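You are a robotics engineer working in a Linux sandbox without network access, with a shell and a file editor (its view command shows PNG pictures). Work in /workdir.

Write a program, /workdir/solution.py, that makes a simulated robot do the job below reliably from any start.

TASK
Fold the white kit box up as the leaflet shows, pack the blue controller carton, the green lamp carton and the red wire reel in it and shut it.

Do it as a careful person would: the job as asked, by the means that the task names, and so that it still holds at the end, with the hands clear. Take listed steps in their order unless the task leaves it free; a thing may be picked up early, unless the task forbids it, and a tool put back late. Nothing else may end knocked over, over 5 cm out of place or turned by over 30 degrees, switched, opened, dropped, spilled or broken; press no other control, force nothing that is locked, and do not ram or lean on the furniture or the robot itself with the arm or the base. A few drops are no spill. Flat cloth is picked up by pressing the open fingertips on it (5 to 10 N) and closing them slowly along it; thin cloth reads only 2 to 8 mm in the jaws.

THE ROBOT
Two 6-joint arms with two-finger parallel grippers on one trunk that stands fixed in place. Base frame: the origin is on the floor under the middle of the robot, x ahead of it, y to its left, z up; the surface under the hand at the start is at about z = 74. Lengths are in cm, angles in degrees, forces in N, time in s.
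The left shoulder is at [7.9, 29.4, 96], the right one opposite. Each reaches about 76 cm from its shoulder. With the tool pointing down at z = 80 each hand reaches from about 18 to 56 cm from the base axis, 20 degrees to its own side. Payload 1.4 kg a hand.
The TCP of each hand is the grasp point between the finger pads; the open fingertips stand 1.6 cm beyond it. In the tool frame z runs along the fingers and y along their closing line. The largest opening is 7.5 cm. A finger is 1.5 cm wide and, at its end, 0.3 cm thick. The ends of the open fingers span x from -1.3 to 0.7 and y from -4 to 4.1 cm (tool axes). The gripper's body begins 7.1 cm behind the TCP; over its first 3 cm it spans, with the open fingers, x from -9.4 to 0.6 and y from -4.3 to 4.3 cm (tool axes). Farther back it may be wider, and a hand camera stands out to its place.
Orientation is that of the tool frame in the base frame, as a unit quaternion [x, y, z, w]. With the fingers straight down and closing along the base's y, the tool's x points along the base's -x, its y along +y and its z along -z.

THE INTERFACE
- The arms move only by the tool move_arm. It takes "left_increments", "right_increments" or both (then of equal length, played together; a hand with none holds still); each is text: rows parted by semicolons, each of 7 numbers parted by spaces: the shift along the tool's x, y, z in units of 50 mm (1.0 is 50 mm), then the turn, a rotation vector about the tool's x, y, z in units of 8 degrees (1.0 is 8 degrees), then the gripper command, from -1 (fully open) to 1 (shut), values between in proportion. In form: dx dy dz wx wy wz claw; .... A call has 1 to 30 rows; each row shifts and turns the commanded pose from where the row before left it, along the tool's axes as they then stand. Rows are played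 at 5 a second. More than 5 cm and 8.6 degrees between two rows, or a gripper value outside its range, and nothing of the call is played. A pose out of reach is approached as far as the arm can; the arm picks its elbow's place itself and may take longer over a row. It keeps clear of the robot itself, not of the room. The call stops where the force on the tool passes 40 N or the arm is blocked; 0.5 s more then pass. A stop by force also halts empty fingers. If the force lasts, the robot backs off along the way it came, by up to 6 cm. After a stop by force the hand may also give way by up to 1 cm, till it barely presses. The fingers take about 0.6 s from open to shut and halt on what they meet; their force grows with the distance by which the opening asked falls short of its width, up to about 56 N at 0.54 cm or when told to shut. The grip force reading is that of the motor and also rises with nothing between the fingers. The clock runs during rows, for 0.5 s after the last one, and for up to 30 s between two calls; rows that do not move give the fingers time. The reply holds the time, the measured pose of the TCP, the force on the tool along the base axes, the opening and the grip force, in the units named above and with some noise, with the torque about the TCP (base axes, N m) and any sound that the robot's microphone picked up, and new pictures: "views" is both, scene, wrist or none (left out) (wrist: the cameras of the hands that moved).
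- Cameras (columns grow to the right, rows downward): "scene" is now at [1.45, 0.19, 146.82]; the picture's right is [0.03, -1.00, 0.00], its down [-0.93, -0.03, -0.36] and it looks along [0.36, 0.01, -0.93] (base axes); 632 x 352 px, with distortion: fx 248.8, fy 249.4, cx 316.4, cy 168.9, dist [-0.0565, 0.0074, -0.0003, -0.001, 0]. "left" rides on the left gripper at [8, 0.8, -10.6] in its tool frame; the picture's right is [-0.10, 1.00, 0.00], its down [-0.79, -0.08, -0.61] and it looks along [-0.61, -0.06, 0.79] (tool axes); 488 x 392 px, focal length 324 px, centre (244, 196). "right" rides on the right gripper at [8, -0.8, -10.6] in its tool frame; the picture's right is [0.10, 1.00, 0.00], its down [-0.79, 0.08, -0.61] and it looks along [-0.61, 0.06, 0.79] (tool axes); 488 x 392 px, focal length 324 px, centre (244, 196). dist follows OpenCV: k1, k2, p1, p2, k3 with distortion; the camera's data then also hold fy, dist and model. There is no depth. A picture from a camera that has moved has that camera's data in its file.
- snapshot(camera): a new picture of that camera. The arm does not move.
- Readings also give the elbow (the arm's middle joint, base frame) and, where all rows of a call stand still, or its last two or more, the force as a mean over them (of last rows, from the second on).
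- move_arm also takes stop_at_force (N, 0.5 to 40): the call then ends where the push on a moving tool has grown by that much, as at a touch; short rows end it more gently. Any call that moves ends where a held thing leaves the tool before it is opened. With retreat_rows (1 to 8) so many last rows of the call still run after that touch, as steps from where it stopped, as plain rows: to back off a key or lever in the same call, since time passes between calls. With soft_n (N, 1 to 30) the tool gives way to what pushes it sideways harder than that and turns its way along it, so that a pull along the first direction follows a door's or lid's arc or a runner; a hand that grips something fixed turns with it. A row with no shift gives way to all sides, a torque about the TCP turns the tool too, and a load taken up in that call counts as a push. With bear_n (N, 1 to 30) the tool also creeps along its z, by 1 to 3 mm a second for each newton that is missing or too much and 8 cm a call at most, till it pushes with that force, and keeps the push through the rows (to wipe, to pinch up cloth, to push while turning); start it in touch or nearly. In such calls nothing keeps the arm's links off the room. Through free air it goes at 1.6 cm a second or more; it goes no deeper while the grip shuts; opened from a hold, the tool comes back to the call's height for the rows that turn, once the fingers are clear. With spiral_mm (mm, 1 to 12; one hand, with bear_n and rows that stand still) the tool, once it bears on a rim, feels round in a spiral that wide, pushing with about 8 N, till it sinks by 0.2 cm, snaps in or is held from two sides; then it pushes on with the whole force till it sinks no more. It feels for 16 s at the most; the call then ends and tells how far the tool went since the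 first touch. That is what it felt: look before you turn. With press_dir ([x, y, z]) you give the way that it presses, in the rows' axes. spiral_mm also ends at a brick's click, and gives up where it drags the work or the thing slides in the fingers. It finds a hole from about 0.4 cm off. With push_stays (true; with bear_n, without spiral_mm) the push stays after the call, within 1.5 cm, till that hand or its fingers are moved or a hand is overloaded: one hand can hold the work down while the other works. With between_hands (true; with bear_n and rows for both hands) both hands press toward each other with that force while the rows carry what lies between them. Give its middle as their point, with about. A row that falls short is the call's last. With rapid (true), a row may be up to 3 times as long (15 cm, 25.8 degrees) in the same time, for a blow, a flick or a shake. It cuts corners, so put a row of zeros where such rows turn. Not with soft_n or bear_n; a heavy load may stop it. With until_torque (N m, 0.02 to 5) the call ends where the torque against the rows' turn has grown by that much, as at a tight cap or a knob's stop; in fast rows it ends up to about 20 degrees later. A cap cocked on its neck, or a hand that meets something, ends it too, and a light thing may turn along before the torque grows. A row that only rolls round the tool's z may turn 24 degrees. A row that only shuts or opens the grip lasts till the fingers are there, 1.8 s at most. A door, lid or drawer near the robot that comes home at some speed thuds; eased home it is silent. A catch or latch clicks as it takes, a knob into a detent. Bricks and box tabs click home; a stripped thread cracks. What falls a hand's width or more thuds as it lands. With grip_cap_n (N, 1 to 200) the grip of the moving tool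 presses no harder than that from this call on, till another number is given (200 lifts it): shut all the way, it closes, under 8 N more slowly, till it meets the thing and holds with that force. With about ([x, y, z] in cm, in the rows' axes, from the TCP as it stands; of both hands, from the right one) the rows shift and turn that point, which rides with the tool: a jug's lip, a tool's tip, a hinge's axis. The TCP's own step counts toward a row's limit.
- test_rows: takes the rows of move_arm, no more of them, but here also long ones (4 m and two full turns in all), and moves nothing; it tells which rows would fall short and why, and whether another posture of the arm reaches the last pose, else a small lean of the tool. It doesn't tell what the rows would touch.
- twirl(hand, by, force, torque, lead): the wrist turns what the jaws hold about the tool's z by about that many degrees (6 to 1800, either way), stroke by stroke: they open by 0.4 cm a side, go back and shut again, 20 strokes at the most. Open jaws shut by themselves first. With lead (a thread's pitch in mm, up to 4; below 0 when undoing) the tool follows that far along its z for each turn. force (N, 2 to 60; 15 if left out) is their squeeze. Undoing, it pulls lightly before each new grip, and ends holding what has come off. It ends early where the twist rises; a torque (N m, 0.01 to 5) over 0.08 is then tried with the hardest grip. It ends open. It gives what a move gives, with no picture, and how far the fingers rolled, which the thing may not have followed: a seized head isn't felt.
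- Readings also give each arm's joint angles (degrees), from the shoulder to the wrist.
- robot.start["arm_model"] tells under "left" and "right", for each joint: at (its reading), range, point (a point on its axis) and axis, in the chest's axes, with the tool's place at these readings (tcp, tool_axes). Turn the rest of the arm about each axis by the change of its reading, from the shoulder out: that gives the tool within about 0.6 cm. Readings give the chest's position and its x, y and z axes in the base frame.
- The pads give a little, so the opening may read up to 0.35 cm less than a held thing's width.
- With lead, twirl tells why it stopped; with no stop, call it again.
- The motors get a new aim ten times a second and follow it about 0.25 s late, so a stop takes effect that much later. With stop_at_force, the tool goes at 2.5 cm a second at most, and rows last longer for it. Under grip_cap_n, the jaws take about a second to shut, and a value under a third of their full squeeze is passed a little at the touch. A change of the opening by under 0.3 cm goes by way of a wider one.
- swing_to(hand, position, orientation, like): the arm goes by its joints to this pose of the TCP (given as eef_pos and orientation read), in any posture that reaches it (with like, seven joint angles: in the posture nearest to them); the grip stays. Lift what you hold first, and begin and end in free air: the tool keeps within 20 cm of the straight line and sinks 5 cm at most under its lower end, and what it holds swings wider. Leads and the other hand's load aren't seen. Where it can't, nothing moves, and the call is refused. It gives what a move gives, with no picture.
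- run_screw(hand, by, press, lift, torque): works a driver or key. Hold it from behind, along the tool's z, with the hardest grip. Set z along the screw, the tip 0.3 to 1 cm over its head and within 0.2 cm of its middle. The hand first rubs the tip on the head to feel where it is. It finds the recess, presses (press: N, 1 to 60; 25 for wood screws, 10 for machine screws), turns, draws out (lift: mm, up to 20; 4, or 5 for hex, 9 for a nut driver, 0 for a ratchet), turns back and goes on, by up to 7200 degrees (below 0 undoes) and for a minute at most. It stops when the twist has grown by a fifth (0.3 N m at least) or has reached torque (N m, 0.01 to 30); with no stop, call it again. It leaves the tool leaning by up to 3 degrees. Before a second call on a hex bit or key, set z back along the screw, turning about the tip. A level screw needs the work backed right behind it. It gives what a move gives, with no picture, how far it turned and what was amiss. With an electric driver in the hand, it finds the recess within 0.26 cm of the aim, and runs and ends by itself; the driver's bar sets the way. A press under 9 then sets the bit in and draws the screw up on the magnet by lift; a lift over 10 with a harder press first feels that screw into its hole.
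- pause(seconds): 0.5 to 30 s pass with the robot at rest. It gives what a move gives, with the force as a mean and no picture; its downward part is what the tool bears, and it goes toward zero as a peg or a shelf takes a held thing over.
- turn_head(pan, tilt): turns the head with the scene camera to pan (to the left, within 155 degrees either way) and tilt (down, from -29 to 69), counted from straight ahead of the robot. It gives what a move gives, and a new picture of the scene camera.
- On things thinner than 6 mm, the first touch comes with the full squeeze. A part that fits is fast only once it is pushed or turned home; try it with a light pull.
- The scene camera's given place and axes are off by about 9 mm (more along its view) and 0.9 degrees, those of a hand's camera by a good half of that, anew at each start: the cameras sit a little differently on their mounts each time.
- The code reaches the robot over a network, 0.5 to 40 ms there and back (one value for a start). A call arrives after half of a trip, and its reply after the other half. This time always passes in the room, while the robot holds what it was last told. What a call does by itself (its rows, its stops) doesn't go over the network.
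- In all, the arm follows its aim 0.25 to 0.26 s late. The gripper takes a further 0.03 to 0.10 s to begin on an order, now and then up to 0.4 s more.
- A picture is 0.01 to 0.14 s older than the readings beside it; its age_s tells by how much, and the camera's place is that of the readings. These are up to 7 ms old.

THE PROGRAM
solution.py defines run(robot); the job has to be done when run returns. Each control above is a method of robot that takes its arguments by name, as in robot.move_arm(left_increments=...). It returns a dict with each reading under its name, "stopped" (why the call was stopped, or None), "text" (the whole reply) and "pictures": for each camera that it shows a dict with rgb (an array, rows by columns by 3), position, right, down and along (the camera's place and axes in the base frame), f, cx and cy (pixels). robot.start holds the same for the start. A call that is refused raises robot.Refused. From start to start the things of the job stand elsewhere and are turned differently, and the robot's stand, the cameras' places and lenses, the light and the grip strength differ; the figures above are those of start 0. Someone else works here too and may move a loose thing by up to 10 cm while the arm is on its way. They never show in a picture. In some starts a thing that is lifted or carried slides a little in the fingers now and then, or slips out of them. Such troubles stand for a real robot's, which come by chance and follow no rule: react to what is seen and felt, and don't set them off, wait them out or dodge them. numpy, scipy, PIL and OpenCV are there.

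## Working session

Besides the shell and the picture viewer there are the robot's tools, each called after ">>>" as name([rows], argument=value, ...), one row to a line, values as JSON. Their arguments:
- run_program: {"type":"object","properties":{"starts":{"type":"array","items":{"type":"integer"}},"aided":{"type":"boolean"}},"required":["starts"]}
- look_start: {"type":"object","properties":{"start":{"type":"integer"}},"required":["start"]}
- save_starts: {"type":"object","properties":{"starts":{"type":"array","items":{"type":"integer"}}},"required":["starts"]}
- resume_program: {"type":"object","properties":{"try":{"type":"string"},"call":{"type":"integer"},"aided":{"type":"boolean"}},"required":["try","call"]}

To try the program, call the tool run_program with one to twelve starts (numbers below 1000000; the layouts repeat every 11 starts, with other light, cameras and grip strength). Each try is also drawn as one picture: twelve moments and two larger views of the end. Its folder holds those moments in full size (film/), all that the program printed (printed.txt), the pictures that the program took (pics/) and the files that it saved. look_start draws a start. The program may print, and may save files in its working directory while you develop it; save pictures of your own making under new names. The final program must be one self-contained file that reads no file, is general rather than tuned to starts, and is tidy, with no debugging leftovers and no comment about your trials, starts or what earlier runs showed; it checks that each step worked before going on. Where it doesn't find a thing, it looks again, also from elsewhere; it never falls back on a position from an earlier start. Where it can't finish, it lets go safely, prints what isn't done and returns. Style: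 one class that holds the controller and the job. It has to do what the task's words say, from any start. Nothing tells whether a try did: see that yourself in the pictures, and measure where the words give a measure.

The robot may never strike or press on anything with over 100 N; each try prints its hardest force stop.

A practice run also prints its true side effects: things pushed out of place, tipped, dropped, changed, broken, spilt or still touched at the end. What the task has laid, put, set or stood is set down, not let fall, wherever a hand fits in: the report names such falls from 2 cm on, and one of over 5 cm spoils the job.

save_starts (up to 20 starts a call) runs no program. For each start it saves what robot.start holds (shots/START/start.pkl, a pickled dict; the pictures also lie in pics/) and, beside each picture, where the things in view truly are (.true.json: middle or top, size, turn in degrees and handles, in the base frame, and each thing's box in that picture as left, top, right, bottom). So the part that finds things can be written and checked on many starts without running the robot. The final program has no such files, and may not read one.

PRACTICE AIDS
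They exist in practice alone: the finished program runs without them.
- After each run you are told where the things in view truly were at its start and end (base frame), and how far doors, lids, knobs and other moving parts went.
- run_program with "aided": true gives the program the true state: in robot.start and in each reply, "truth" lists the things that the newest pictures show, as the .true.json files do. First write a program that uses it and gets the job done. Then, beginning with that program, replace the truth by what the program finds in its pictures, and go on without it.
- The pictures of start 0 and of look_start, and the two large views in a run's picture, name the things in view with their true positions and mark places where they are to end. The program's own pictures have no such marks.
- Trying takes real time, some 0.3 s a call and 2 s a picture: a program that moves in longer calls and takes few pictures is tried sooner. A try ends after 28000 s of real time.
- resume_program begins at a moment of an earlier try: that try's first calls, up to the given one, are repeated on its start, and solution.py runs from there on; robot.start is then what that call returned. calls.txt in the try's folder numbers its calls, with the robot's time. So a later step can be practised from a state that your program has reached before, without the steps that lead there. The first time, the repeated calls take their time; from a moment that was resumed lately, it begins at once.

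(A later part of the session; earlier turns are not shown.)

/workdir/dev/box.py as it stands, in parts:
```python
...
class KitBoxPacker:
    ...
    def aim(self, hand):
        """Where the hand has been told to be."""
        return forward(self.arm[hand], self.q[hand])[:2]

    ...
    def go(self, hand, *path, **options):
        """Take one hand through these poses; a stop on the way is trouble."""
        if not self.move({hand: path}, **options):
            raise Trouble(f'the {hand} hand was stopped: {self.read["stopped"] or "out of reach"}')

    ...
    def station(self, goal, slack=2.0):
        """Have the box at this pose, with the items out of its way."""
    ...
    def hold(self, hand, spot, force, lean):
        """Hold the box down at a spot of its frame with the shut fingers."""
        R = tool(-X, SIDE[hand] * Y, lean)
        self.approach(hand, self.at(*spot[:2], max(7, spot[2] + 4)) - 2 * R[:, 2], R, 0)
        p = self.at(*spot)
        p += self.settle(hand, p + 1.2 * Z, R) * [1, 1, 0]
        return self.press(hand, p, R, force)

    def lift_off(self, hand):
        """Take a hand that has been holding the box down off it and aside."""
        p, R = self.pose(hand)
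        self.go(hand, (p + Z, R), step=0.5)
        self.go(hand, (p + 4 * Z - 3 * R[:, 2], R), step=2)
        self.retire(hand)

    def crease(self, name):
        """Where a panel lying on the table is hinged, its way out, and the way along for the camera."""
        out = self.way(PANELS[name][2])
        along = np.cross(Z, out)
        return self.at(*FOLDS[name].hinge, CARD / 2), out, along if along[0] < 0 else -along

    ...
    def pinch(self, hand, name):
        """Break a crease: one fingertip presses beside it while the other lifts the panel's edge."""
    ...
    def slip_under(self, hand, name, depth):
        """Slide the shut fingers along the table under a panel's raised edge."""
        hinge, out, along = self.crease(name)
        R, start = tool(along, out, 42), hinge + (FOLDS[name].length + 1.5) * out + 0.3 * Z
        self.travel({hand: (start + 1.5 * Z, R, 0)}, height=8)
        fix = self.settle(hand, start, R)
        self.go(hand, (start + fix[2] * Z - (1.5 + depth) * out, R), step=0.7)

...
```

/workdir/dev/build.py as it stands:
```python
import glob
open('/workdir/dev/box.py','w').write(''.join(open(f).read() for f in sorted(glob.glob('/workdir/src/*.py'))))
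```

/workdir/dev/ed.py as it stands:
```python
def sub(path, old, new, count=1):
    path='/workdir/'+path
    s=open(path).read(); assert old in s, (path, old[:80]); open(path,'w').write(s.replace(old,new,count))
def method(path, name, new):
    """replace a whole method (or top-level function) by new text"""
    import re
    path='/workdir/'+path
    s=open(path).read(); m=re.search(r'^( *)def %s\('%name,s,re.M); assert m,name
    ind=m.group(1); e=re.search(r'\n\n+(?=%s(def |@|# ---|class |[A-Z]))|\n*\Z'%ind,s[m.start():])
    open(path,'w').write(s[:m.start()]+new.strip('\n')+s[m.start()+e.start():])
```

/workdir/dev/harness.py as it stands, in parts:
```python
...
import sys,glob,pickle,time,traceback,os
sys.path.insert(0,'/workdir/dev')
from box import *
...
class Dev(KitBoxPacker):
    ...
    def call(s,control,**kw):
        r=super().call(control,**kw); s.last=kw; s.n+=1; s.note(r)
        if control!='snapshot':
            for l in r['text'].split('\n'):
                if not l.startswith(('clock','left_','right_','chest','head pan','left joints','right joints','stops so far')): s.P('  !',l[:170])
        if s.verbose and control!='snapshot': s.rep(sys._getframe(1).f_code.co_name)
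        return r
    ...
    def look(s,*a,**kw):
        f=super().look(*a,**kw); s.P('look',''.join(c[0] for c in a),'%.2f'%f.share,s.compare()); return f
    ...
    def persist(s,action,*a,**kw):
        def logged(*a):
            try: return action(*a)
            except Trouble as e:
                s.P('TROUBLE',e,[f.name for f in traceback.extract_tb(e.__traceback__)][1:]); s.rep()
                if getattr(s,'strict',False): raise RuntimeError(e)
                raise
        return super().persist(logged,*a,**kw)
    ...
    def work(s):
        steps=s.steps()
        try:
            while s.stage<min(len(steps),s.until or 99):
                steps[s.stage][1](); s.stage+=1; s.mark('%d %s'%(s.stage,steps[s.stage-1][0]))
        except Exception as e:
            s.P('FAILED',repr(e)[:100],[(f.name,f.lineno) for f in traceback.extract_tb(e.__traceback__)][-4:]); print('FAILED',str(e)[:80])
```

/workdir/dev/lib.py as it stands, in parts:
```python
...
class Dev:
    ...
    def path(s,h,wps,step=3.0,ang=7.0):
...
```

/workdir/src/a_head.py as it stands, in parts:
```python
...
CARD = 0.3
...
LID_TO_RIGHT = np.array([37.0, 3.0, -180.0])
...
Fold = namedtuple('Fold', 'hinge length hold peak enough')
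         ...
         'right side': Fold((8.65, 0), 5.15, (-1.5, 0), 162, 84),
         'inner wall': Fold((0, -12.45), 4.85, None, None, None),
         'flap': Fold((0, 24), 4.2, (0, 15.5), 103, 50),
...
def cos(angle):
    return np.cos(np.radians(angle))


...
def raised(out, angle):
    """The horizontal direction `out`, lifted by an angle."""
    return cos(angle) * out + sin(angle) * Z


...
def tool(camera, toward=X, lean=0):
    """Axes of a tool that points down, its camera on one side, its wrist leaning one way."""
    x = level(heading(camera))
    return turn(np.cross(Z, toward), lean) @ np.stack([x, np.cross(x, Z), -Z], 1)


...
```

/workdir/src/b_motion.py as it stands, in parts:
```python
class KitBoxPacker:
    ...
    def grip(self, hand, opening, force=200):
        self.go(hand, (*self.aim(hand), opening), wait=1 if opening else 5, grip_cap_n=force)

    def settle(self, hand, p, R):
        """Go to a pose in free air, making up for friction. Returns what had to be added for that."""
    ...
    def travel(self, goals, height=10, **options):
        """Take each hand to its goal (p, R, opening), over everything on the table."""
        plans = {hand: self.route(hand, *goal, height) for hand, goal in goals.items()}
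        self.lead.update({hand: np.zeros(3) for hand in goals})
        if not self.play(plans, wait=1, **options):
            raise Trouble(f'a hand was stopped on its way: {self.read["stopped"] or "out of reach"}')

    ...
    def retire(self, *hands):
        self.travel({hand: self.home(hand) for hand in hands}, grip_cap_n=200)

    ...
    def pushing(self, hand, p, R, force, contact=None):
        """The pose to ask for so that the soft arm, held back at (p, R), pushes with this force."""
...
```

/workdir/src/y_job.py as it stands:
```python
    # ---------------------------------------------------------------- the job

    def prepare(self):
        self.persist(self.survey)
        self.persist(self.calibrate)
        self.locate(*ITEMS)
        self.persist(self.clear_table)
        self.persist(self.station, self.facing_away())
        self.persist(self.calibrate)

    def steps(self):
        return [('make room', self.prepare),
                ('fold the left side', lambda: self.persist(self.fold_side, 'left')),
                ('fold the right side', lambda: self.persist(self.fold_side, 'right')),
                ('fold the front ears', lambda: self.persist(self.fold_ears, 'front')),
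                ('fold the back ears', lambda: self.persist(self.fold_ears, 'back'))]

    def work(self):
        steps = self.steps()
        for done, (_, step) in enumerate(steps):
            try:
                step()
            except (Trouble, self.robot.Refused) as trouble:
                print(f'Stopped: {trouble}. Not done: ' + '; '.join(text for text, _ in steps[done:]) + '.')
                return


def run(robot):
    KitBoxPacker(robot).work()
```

```bash
cd /workdir && cat > src/f_wall.py <<'EOF'
    # ---------------------------------------------------------------- the double front wall

    def raise_wall(self, hand):
        """Stand the front wall up by the edge of the inner wall, and let it sink half way back."""
        hinge, out, along = self.crease('front wall')

        def arc(angle, radius=None):
            radius = radius or np.interp(angle, [0, 30, 100], [9.5, 9, 8.8])
            lean = np.interp(angle, [0, 40, 70, 100], [42, 38, 25, 15])
            return hinge + radius * raised(out, angle), tool(along, out, lean)

        self.slip_under(hand, 'inner wall', 1.1)
        self.go(hand, *[arc(angle) for angle in range(10, 101, 10)], step=0.7, angle=4, wait=3)
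        self.bend['front wall'] = 40
        self.go(hand, *[arc(angle) for angle in (85, 70, 55, 42)], arc(42, 12.5), step=1)
        self.go(hand, (hinge + 9 * out + 14 * Z, tool(along, out, 15)))
        self.look(hand)

    def form_top(self, hand):
        """Crease the narrow wall top: grip down to the front wall, lower it and turn the hand up."""
        hinge, out, along = self.crease('front wall')

        def astride(angle, lean, back=0):
            inner = hinge + 4.3 * raised(out, angle) + CARD / 2 * raised(out, angle + 90)
            width = (hinge + 5.1 * raised(out, angle) - inner) @ raised(out, -lean) + CARD / 2
            R = tool(along, out, lean)
            return inner + width / 2 * raised(out, -lean) - back * R[:, 2], R

        rest = self.bend['front wall']
        lean = 83 - rest
        self.travel({hand: (*astride(rest, lean, 8.5), 3)}, height=11)
        hinge += self.settle(hand, *astride(rest, lean, 7.5))
        self.go(hand, astride(rest, lean), step=1.2, wait=1)
        self.grip(hand, 0, 30)
        for angle, lean, force in ((30, lean, 5), (22, lean, 9), (15, 40, 10), (13, 28, 10), (12, 15, 10),
                                   (11, 2, 10), (10, -10, 10)):
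            self.go(hand, self.pushing(hand, *astride(angle, lean), -force * Z), step=0.5, angle=3)
        self.call('pause', seconds=2)
        self.go(hand, astride(20, -5), astride(35, 0), step=0.7, angle=4)
        self.grip(hand, 3)
        self.bend.update({'front wall': 30, 'wall top': 45})
        self.go(hand, astride(42, -5, 3), astride(42, -10, 8), step=1.2)
        self.go(hand, (hinge + 9 * out + 14 * Z, tool(along, out, 15)))
        self.look(hand)

    def roll_over(self, hand):
        """Hook the inner wall over the ears and close the jaws on the double wall."""
        hinge, out, along = self.crease('front wall')

        def hook(angle, roll, widest=5.5):
            inner = (hinge + 5.1 * raised(out, angle)
                     + 0.7 * raised(out, angle + np.interp(roll, [60, 120, 180], [45, 85, 90]))
                     + np.interp(roll, [30, 90, 180], [3.1, 3.3, 3.9]) * raised(out, angle + roll)
                     + CARD / 2 * raised(out, angle + roll - 90))
            lean = np.interp(roll, [60, 90, 150], [20, 15, 0])
            width = np.interp(roll, [85, 110], [widest, 4.6])
            if roll > 110:
                width = ((hinge - inner) @ out + CARD / 2) / cos(lean)
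            return inner + width / 2 * raised(out, -lean), tool(along, out, lean), width

        angle, roll = self.bend['front wall'] - 8, self.bend['wall top'] + self.bend['inner wall']
        p, R, width = hook(angle, roll)
        self.travel({hand: (p + 3 * Z, R, width)}, height=12)
        hinge += self.settle(hand, p, R)
        upright = max(85, roll + 10)
        self.go(hand, *[hook(*part) for part in np.linspace((angle, roll), (90, upright), 6)], step=0.7)
        for roll in np.linspace(upright, 180, 10)[1:]:
            self.go(hand, hook(90, roll), step=0.6, grip_cap_n=30)
        self.bend.update({'front wall': 90, 'wall top': 80, 'inner wall': 100})
        self.grip(hand, 0, 30)
        for _ in range(8):
            if self.force(hand)[2] < 1.5 or self.width(hand) < 1.1:
                break
            p, R = self.aim(hand)
            self.go(hand, (p + 0.3 * Z, R), wait=3)
        self.grip(hand, 0, 45)

    def latch(self, hand):
        """Rock the clamped double wall inward till its tabs click into the floor."""
        _, out, along = self.crease('front wall')
        self.grip(hand, 0, 25)
        p = self.aim(hand)[0]
        for lean in (-4, -8, -12, -15, 0, 5, -8, -14, -18):
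            if self.heard.count('click') < 2:
                self.go(hand, (p, tool(along, out, lean)), wait=3)
        self.go(hand, (p, tool(along)), wait=2)
        self.grip(hand, 2.6)
        self.go(hand, (p + 4 * Z, tool(along)), step=1)
        self.go(hand, (p + 11 * Z, tool(along)))

    def fold_front(self):
        hand, holder = 'left', 'right'
        self.working = {'front wall': (0, 97), 'inner wall': (0, 130)}
        self.station(LID_TO_RIGHT, 3)
        for _ in range(5):
            if self.bend['inner wall'] < 10:
                self.pinch(hand, 'inner wall')
        self.retire(hand)
        self.hold(holder, (0, 1.5, CARD), 24, 18)
        if self.bend['front wall'] < 25:
            self.raise_wall(hand)
        if self.bend['wall top'] < 25:
            self.form_top(hand)
        self.heard = ''
        self.roll_over(hand)
        self.lift_off(holder)
        self.latch(hand)
        self.look(hand, moved=1)
        self.retire(hand)

EOF
python3 - <<'EOF'
import sys; sys.path.insert(0,'/workdir/dev')
from ed import *
sub('src/a_head.py',"         'inner wall': Fold(","         'front wall': Fold((0, -6.65), 5.1, None, None, None),\n         'inner wall': Fold(")
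sub('src/y_job.py',"""self.fold_ears, 'back'))]""","""self.fold_ears, 'back')),
                ('fold the double front wall', lambda: self.persist(self.fold_front))]""")
EOF
python3 dev/build.py; cat > solution.py <<'EOF'
import sys; sys.path.insert(0,'/workdir/dev')
from harness import *
def run(robot):
    s=Dev(robot); s.verbose=True; s.strict=True; s.watch=['front wall','wall top','inner wall']; s.until=6
    s.work()
EOF
```

```text
(no output)
```

>>> resume_program(try="055_start2", call=408, aided=true)

```text
start 2: the program ran to its end; ended at 920 s after 93 calls; force stops 0; side effects: kit box is still touched; kit box front is still touched; kit box inner is still touched; picture: runs/056_start2/film.png
truly, at the start (base frame, cm): white kit box middle [37.2, 7.1, 74.1], turned -94.0 degrees; blue controller carton middle [22.4, 28.5, 74.9], turned -149.0 degrees; white kit box inside top [37.4, 7.1, 74.3], turned -94.0 degrees; green lamp carton middle [21.4, -28.6, 74.9], turned -104.0 degrees; red wire reel middle [54.5, -27.0, 74.9], turned -81.0 degrees; white kit box front wall middle [28.0, 7.7, 74.1], turned to -0.0 degrees (shut 90.0, open 0.0); white kit box wall top middle [25.1, 7.8, 74.1], turned to -0.0 degrees (shut 90.0, open 0.0); white kit box left front ear middle [28.7, 18.8, 74.1], turned to -0.0 degrees (shut 90.0, open 0.0); white kit box inner wall middle [22.3, 8.0, 74.1], turned to -0.0 degrees (shut 90.0, open 0.0); white kit box right front ear middle [27.3, -3.5, 74.1], turned to -0.0 degrees (shut 90.0, open 0.0); white kit box right side middle [36.5, -4.1, 74.1], turned to -0.0 degrees (shut 90.0, open 0.0); white kit box left side middle [37.9, 18.3, 74.1], turned to -0.0 degrees (shut 90.0, open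 0.0); white kit box back wall middle [46.4, 6.5, 74.1], turned to -0.0 degrees (shut 90.0, open 0.0); white kit box right back ear middle [45.7, -4.7, 74.1], turned to 0.0 degrees (shut 90.0, open 0.0); white kit box left back ear middle [47.1, 17.7, 74.1], turned to 0.0 degrees (shut 90.0, open 0.0); white kit box lid middle [55.1, 6.0, 74.1], turned to -0.0 degrees (shut 90.0, open 0.0)
truly, at the end (base frame, cm): white kit box middle [35.2, 1.8, 74.1], turned 175.0 degrees; blue controller carton middle [32.2, 37.7, 74.9], turned -178.0 degrees; white kit box inside top [35.2, 1.6, 74.3], turned 175.0 degrees; white kit box wall top middle [35.7, 8.0, 79.2], turned to 92.5 degrees (shut 90.0, open 0.0); white kit box inner wall middle [35.5, 6.0, 77.4], turned to 44.0 degrees (shut 90.0, open 0.0); white kit box front wall middle [35.7, 8.4, 76.7], turned to 90.4 degrees (shut 90.0, open 0.0); white kit box right front ear middle [30.0, 8.5, 76.7], turned to 90.7 degrees (shut 90.0, open 0.0); white kit box left front ear middle [41.4, 7.6, 76.7], turned to 89.9 degrees (shut 90.0, open 0.0); white kit box right back ear middle [28.9, -4.2, 76.7], turned to 88.1 degrees (shut 90.0, open 0.0); white kit box back wall middle [34.5, -7.4, 74.1], turned to 0.1 degrees (shut 90.0, open 0.0); white kit box left back ear middle [40.5, -5.3, 76.7], turned to 84.8 degrees (shut 90.0, open 0.0); white kit box right side middle [26.6, 2.4, 76.7], turned to 89.6 degrees (shut 90.0, open 0.0); white kit box left side middle [43.8, 1.1, 76.7], turned to 89.5 degrees (shut 90.0, open 0.0); white kit box lid middle [33.8, -16.1, 74.2], turned to -0.1 degrees (shut 90.0, open 0.0); white kit box right lid wing middle [23.7, -15.6, 74.2], turned to 0.1 degrees (shut 90.0, open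 0.0); white kit box left lid wing middle [43.8, -17.2, 74.2], turned to 0.7 degrees (shut 90.0, open 0.0)
truly, parts that move: white kit box front wall turns from 90 (shut) to 0 (open) degrees: -0 at the start, -4.2 to 90.5 on the way, 90.4 at the end; white kit box wall top turns from 90 (shut) to 0 (open) degrees: -0 at the start, -1.3 to 92.5 on the way, 92.5 at the end; white kit box left front ear turns from 90 (shut) to 0 (open) degrees: -0 at the start, -33.3 to 154.2 on the way, 89.9 at the end; white kit box inner wall turns from 90 (shut) to 0 (open) degrees: -0 at the start, -0 to 53.8 on the way, 44 at the end; white kit box right front ear turns from 90 (shut) to 0 (open) degrees: -0 at the start, -14.5 to 158.5 on the way, 90.7 at the end; white kit box right side turns from 90 (shut) to 0 (open) degrees: -0 at the start, -0 to 89.6 on the way, 89.6 at the end; white kit box left side turns from 90 (shut) to 0 (open) degrees: -0 at the start, -0 to 91.4 on the way, 89.5 at the end; white kit box back wall turns from 90 (shut) to 0 (open) degrees: -0 at the start, -5.5 to 1.9 on the way, 0.1 at the end
FAILED the left hand was stopped: out of reach
```

```bash
cd /workdir && cut -c1-150 runs/056_start2/log.txt | grep -v "travel" | sed 's/RS=.*LB=[0-9]*//' | head -95
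```

```text
408 resumed (np.float64(0.04576491222541628), '/workdir/runs/055_start2/ck0408.key')
409 look  0.87 box [  36.7    2.5 -179.3] err [ 0.6 -0.3 -0.3] FW=4(0) 
412 look l 0.86 box [  36.8    2.5 -179.6] err [ 0.7 -0.3 -0.6] 
413 pinch/settle l[  0.1 -15.    1.5] F[0 0 2] w6.4 FW=0 WT=1 IW=-0 B36.1,2.8,-179 t0
414 pinch/press l[  0.2 -15.    0.2] F[ 0 -1  1] w6.4 FW=0 WT=1 IW=-0 B36.1,2.8,-179 t0
415 pinch/press l[  0.3 -15.1  -0.2] F[ 0  0 24] w6.4 FW=-0 WT=1 IW=-0 B36.1,2.8,-179 t0
416 fold_front/pinch l[  0.4 -14.9  -0.2] F[-4 -5 25] w6.4 FW=-0 WT=1 IW=-0 B36.1,2.8,-179 t0
417 fold_front/pinch l[  0.4 -14.7  -0.2] F[-4 -2 23] w5.6 FW=-0 WT=1 IW=0 B36.1,2.9,-179 t0
418 fold_front/pinch l[  0.4 -14.7  -0. ] F[-1 -3 23] w5.6 FW=-0 WT=3 IW=3 B36.1,2.9,-179 t0
419 fold_front/pinch l[  0.4 -14.6   0.2] F[-1 -2 23] w5.5 FW=-0 WT=6 IW=5 B36.1,2.9,-179 t0
420 fold_front/pinch l[  0.4 -14.5   0.5] F[ 0 -2 21] w5.5 FW=-0 WT=8 IW=8 B36.1,2.9,-179 t0
421 fold_front/pinch l[  0.4 -14.6   0.7] F[-1 -2 19] w5.2 FW=-0 WT=8 IW=13 B36.1,2.9,-179 t0
422 fold_front/pinch l[  0.4 -14.6   0.9] F[-2  0 22] w5.2 FW=-0 WT=9 IW=16 B36.1,2.9,-179 t0
423 fold_front/pinch l[  0.4 -14.5   1. ] F[-1  0 24] w5.1 FW=-0 WT=9 IW=20 B36.1,2.9,-179 t0
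424 fold_front/pinch l[  0.5 -14.4   1.2] F[-1  0 21] w5.1 FW=-0 WT=9 IW=25 B36.1,2.9,-179 t0
425 fold_front/pinch l[  0.5 -14.5   1.3] F[ 0  0 20] w4.6 FW=-0 WT=4 IW=33 B36.1,2.9,-179 t0
426 fold_front/pinch l[  0.5 -14.4   1.6] F[ 0 -3 25] w4.3 FW=-0 WT=5 IW=36 B36.1,2.9,-179 t0
427 fold_front/pinch l[  0.5 -14.4   1.6] F[ 1 -3 24] w4.3 FW=-0 WT=4 IW=37 B36.1,2.9,-179 t0
428 fold_front/pinch l[  0.2 -14.6   2.8] F[1 0 0] w6.4 FW=0 WT=-1 IW=13 B35.6,2.2,178 t0
429 fold_front/pinch l[  0.4 -15.3   7.2] F[-3  1  0] w6.4 FW=0 WT=-1 IW=13 B35.6,2.2,178 t0
431 look l 0.82 box [  36.3    1.8 -182.7] err [ 0.7 -0.4 -0.7] FW=3(0) IW=0(13) 
434 look l 0.82 box [  36.3    1.9 -182.5] err [ 0.7 -0.3 -0.5] FW=3(0) IW=0(13) 
435 pinch/settle l[  0.1 -14.9   1.7] F[1 1 0] w6.4 FW=0 WT=-1 IW=13 B35.6,2.2,178 t0
436 pinch/settle l[  0.1 -15.    1.4] F[1 1 1] w6.4 FW=0 WT=-1 IW=13 B35.6,2.2,178 t0
437 pinch/press l[  0.2 -15.1   0.3] F[0 1 1] w6.4 FW=0 WT=-1 IW=13 B35.6,2.2,178 t0
438 pinch/press l[  0.3 -15.1  -0.2] F[-4  0 24] w6.4 FW=-0 WT=1 IW=13 B35.6,2.2,178 t0
439 fold_front/pinch l[  0.3 -15.1  -0.2] F[-1 -4 22] w6.3 FW=-0 WT=1 IW=13 B35.6,2.2,178 t0
440 fold_front/pinch l[  0.3 -14.7  -0.2] F[-1 -3 22] w5.4 FW=-0 WT=1 IW=13 B35.6,2.3,178 t0
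441 fold_front/pinch l[  0.3 -14.7   0. ] F[-1 -4 22] w5.3 FW=-0 WT=1 IW=18 B35.6,2.3,178 t0
442 fold_front/pinch l[  0.3 -14.6   0.2] F[ 0 -3 22] w5.3 FW=-0 WT=2 IW=22 B35.6,2.3,178 t0
443 fold_front/pinch l[  0.5 -14.7   0.4] F[-4  0 22] w5.0 FW=-0 WT=2 IW=26 B35.6,2.3,178 t0
444 fold_front/pinch l[  0.4 -14.6   0.6] F[-2 -1 22] w5.0 FW=-0 WT=2 IW=31 B35.6,2.3,178 t0
445 fold_front/pinch l[  0.4 -14.5   0.8] F[-1  1 22] w5.0 FW=-0 WT=3 IW=35 B35.6,2.3,178 t0
446 fold_front/pinch l[  0.4 -14.4   1. ] F[-1  1 23] w4.9 FW=-0 WT=4 IW=39 B35.6,2.3,178 t0
447 fold_front/pinch l[  0.4 -14.3   1.1] F[-1  1 22] w4.9 FW=-0 WT=4 IW=44 B35.6,2.3,178 t0
448 fold_front/pinch l[  0.4 -14.5   1.3] F[ 0  0 20] w4.4 FW=-0 WT=3 IW=48 B35.6,2.3,178 t0
449 fold_front/pinch l[  0.4 -14.3   1.5] F[ 1 -1 25] w4.1 FW=-0 WT=3 IW=54 B35.6,2.3,178 t0
450 fold_front/pinch l[  0.4 -14.3   1.5] F[ 2 -2 24] w4.1 FW=-0 WT=3 IW=54 B35.6,2.3,178 t0
451 fold_front/pinch l[  0.1 -14.7   2.7] F[ 0  1 -2] w6.4 FW=0 WT=-1 IW=26 B35.3,1.7,175 t0
452 fold_front/pinch l[  0.2 -15.4   7.1] F[-2  2  1] w6.4 FW=0 WT=-1 IW=26 B35.3,1.7,175 t0
454 look l 0.76 box [  35.9    1.3 -185. ] err [ 0.6 -0.4  0. ] IW=22(26) 
458 look r 0.75 box [  35.9    1.4 -184.8] err [ 0.6 -0.3  0.2] IW=21(26) 
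459 hold/settle r[-0.1  1.7  1.8] F[0 1 1] w0.0 FW=0 WT=-1 IW=26 B35.3,1.7,175 t0
460 hold/settle r[-0.   1.5  1.4] F[3 2 1] w0.0 FW=0 WT=-1 IW=26 B35.3,1.7,175 t0
461 hold/press r[0.1 1.5 0.5] F[0 0 1] w0.0 FW=0 WT=-1 IW=26 B35.3,1.7,175 t0
462 hold/press r[ 0.2  1.7 -0.1] F[-2  3 23] w0.0 FW=0 WT=-1 IW=26 B35.3,1.7,175 t0
464 slip_under/settle l[  0.3 -18.9   0.4] F[ 2 -1  1] w0.0 FW=0 WT=-1 IW=26 B35.3,1.7,175 t0
465 slip_under/settle l[  0.  -18.9   0.3] F[3 1 2] w0.0 FW=0 WT=-1 IW=26 B35.3,1.7,175 t0
466 raise_wall/slip_under l[  0.5 -16.5   0. ] F[-2 -1 -1] w0.0 FW=0 WT=-1 IW=26 B35.3,1.7,175 t0
467 fold_front/raise_wall l[ 0.4 -5.2  8.8] F[ 1 -3  2] w0.0 FW=79 WT=8 IW=44 B35.3,1.7,175 t0
468 fold_front/raise_wall l[ 0.4 -5.2  8.7] F[ 2 -2  1] w0.0 FW=79 WT=8 IW=44 B35.3,1.7,175 t0
469 fold_front/raise_wall l[ -0.1 -16.1   8.1] F[ 0  0 -2] w0.0 FW=39 WT=1 IW=28 B35.2,1.7,175 t0
470 fold_front/raise_wall FW=39 WT=1 IW=28 B35.2,1.7,175 t0
472 look l 0.55 box [  35.8    1.4 -184.7] err [ 0.6 -0.3  0.3] FW=43(39) IW=24(28) 
474 form_top/settle l[  0.3 -14.8   8.8] F[ 0 -1  1] w3.0 FW=39 WT=1 IW=28 B35.2,1.7,175 t0
475 form_top/settle l[  0.2 -14.7   8.7] F[2 0 0] w3.0 FW=39 WT=1 IW=28 B35.2,1.7,175 t0
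476 fold_front/form_top l[ 0.  -9.8  3.2] F[1 0 2] w3.0 FW=39 WT=1 IW=28 B35.2,1.8,175 t0
477 form_top/grip l[-0.  -9.6  3.2] F[ 1 -1  2] w0.3 FW=49 WT=1 IW=4 B35.2,1.8,175 t0
478 fold_front/form_top l[ 0.  -9.9  2.8] F[ 3 -3 11] w0.3 FW=45 WT=2 IW=5 B35.2,1.8,175 t0
479 fold_front/form_top l[  0.  -10.3   2.3] F[-1 -5 15] w0.3 FW=38 WT=8 IW=5 B35.2,1.8,175 t0
480 fold_front/form_top l[  0.1 -10.6   1.8] F[-1 -8 19] w0.4 FW=31 WT=13 IW=8 B35.2,1.7,175 t0
481 fold_front/form_top l[  0.  -10.8   1.6] F[-4 -9 19] w0.7 FW=27 WT=30 IW=10 B35.2,1.7,175 t0
482 fold_front/form_top l[  0.1 -11.3   0.9] F[-1 -5 11] w0.9 FW=14 WT=59 IW=11 B35.2,1.7,175 t0
483 fold_front/form_top l[  0.1 -11.3   0.8] F[ 0 -3 10] w0.9 FW=12 WT=77 IW=10 B35.2,1.7,175 t0
484 fold_front/form_top l[  0.2 -11.7   0.5] F[ 1 -5  5] w0.3 FW=4 WT=81 IW=19 B35.2,1.7,175 t0
485 fold_front/form_top l[  0.1 -11.8   0.5] F[ 2 -4  5] w0.3 r[ 0.2  1.7 -0.2] F[-2  3 22] w0.0 FW=4 WT=82 IW=19 B35.2,1.7,175 t0
486 fold_front/form_top l[  0.1 -11.2   2.6] F[-2  1  0] w0.3 FW=27 WT=58 IW=10 B35.2,1.7,175 t0
487 form_top/grip l[  0.1 -10.6   2.5] F[-3  1 -2] w3.0 FW=26 WT=44 IW=14 B35.2,1.7,175 t0
488 fold_front/form_top l[-0.1 -8.5 10.8] F[ 1 -1 -1] w3.0 FW=26 WT=45 IW=19 B35.2,1.7,175 t0
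489 fold_front/form_top l[  0.2 -15.9  13.8] F[-3  0  0] w3.0 FW=26 WT=45 IW=19 B35.2,1.7,175 t0
491 look l 0.65 box [  35.8    1.5 -184.8] err [ 0.6 -0.2  0.2] FW=25 WT=45 IW=23(19) 
493 roll_over/settle l[  0.2 -15.    4.7] F[-1  1  1] w5.5 FW=26 WT=45 IW=19 B35.2,1.8,175 t0
494 roll_over/settle l[  0.1 -14.8   4.6] F[ 3 -1  1] w5.5 FW=26 WT=45 IW=19 B35.2,1.8,175 t0
495 fold_front/roll_over l[ 0.5 -5.5  5.2] F[ 2 -2  2] w5.5 FW=75 WT=68 IW=31 B35.2,1.8,175 t0
496 fold_front/roll_over l[ 0.4 -5.   4.8] F[ 4 -2  4] w5.2 FW=80 WT=68 IW=34 B35.2,1.8,175 t0
497 fold_front/roll_over l[ 0.4 -4.7  4.3] F[ 3 -2  5] w4.8 FW=86 WT=68 IW=35 B35.2,1.8,175 t0
498 fold_front/roll_over l[ 0.4 -4.7  3.7] F[ 3 -3  5] w4.1 FW=90 WT=76 IW=37 B35.2,1.8,175 t0
499 fold_front/roll_over l[ 0.4 -4.9  3.2] F[ 3 -3  5] w3.8 FW=90 WT=83 IW=40 B35.2,1.8,175 t0
500   ! the left forearm leant on something, up to 9 N
500 fold_front/roll_over l[ 0.4 -5.1  3.1] F[ 4 -3  4] w3.5 FW=88 WT=87 IW=42 B35.2,1.8,175 t0
501   ! left hand out of reach, approached as far as the arm can: row 1 (row 1: the arm would meet the other arm; short by 0.4 cm and 3.0 degrees)
501   ! the left forearm leant on something, up to 11 N
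501 fold_front/roll_over l[ 0.3 -5.3  3. ] F[ 4 -5  3] w2.8 FW=90 WT=92 IW=44 B35.2,1.8,175 t0
501 TROUBLE the left hand was stopped: out of reach ['fold_front', 'roll_over', 'go']
501 <lambda> l[ 0.3 -5.3  3. ] F[ 4 -5  3] w2.8 FW=90 WT=92 IW=44 B35.2,1.8,175 t0
501 FAILED RuntimeError(Trouble('the left hand was stopped: out of reach')) [('<lambda>', 1466), ('persist', 61), ('persist', 550), ('logged', 59)]
```

```bash
cd /workdir; wc -l src/*.py dev/*.py; ls runs | tail -15
```

```text
Robot plate edge x~16.6 (with margin), top z~83; check is in the READING frame. Fingers (open) must stay x>17, camera x>13. Near items: press-drag outward first.
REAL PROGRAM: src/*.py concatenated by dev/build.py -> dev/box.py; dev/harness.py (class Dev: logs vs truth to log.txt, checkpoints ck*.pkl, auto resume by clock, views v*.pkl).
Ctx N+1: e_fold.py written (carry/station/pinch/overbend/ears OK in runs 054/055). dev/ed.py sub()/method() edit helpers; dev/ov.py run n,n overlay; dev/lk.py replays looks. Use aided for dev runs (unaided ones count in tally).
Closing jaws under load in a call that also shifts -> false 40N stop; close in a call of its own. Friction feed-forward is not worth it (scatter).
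   349 src/a_head.py
   229 src/b_motion.py
   365 src/c_vision.py
   168 src/d_items.py
   228 src/e_fold.py
   110 src/f_wall.py
    30 src/y_job.py
  1479 dev/box.py
     2 dev/build.py
    24 dev/cal1.py
    28 dev/cal2.py
    53 dev/cal3.py
    26 dev/cal4.py
    17 dev/cal5.py
     8 dev/dry.py
    10 dev/ed.py
    18 dev/fr.py
    11 dev/fr2.py
    73 dev/harness.py
   173 dev/lib.py
    18 dev/lk.py
   324 dev/mech.py
    14 dev/offline.py
    22 dev/ov.py
    22 dev/sheet.py
    17 dev/t1.py
    15 dev/t2.py
   144 dev/vis.py
  3977 total
046_start17
046_start2
047_start2
048_start2
049_start2
049_start7
049_start9
050_start2
051_start2
052_start2
052_start7
053_start2
054_start2
055_start2
056_start2
```

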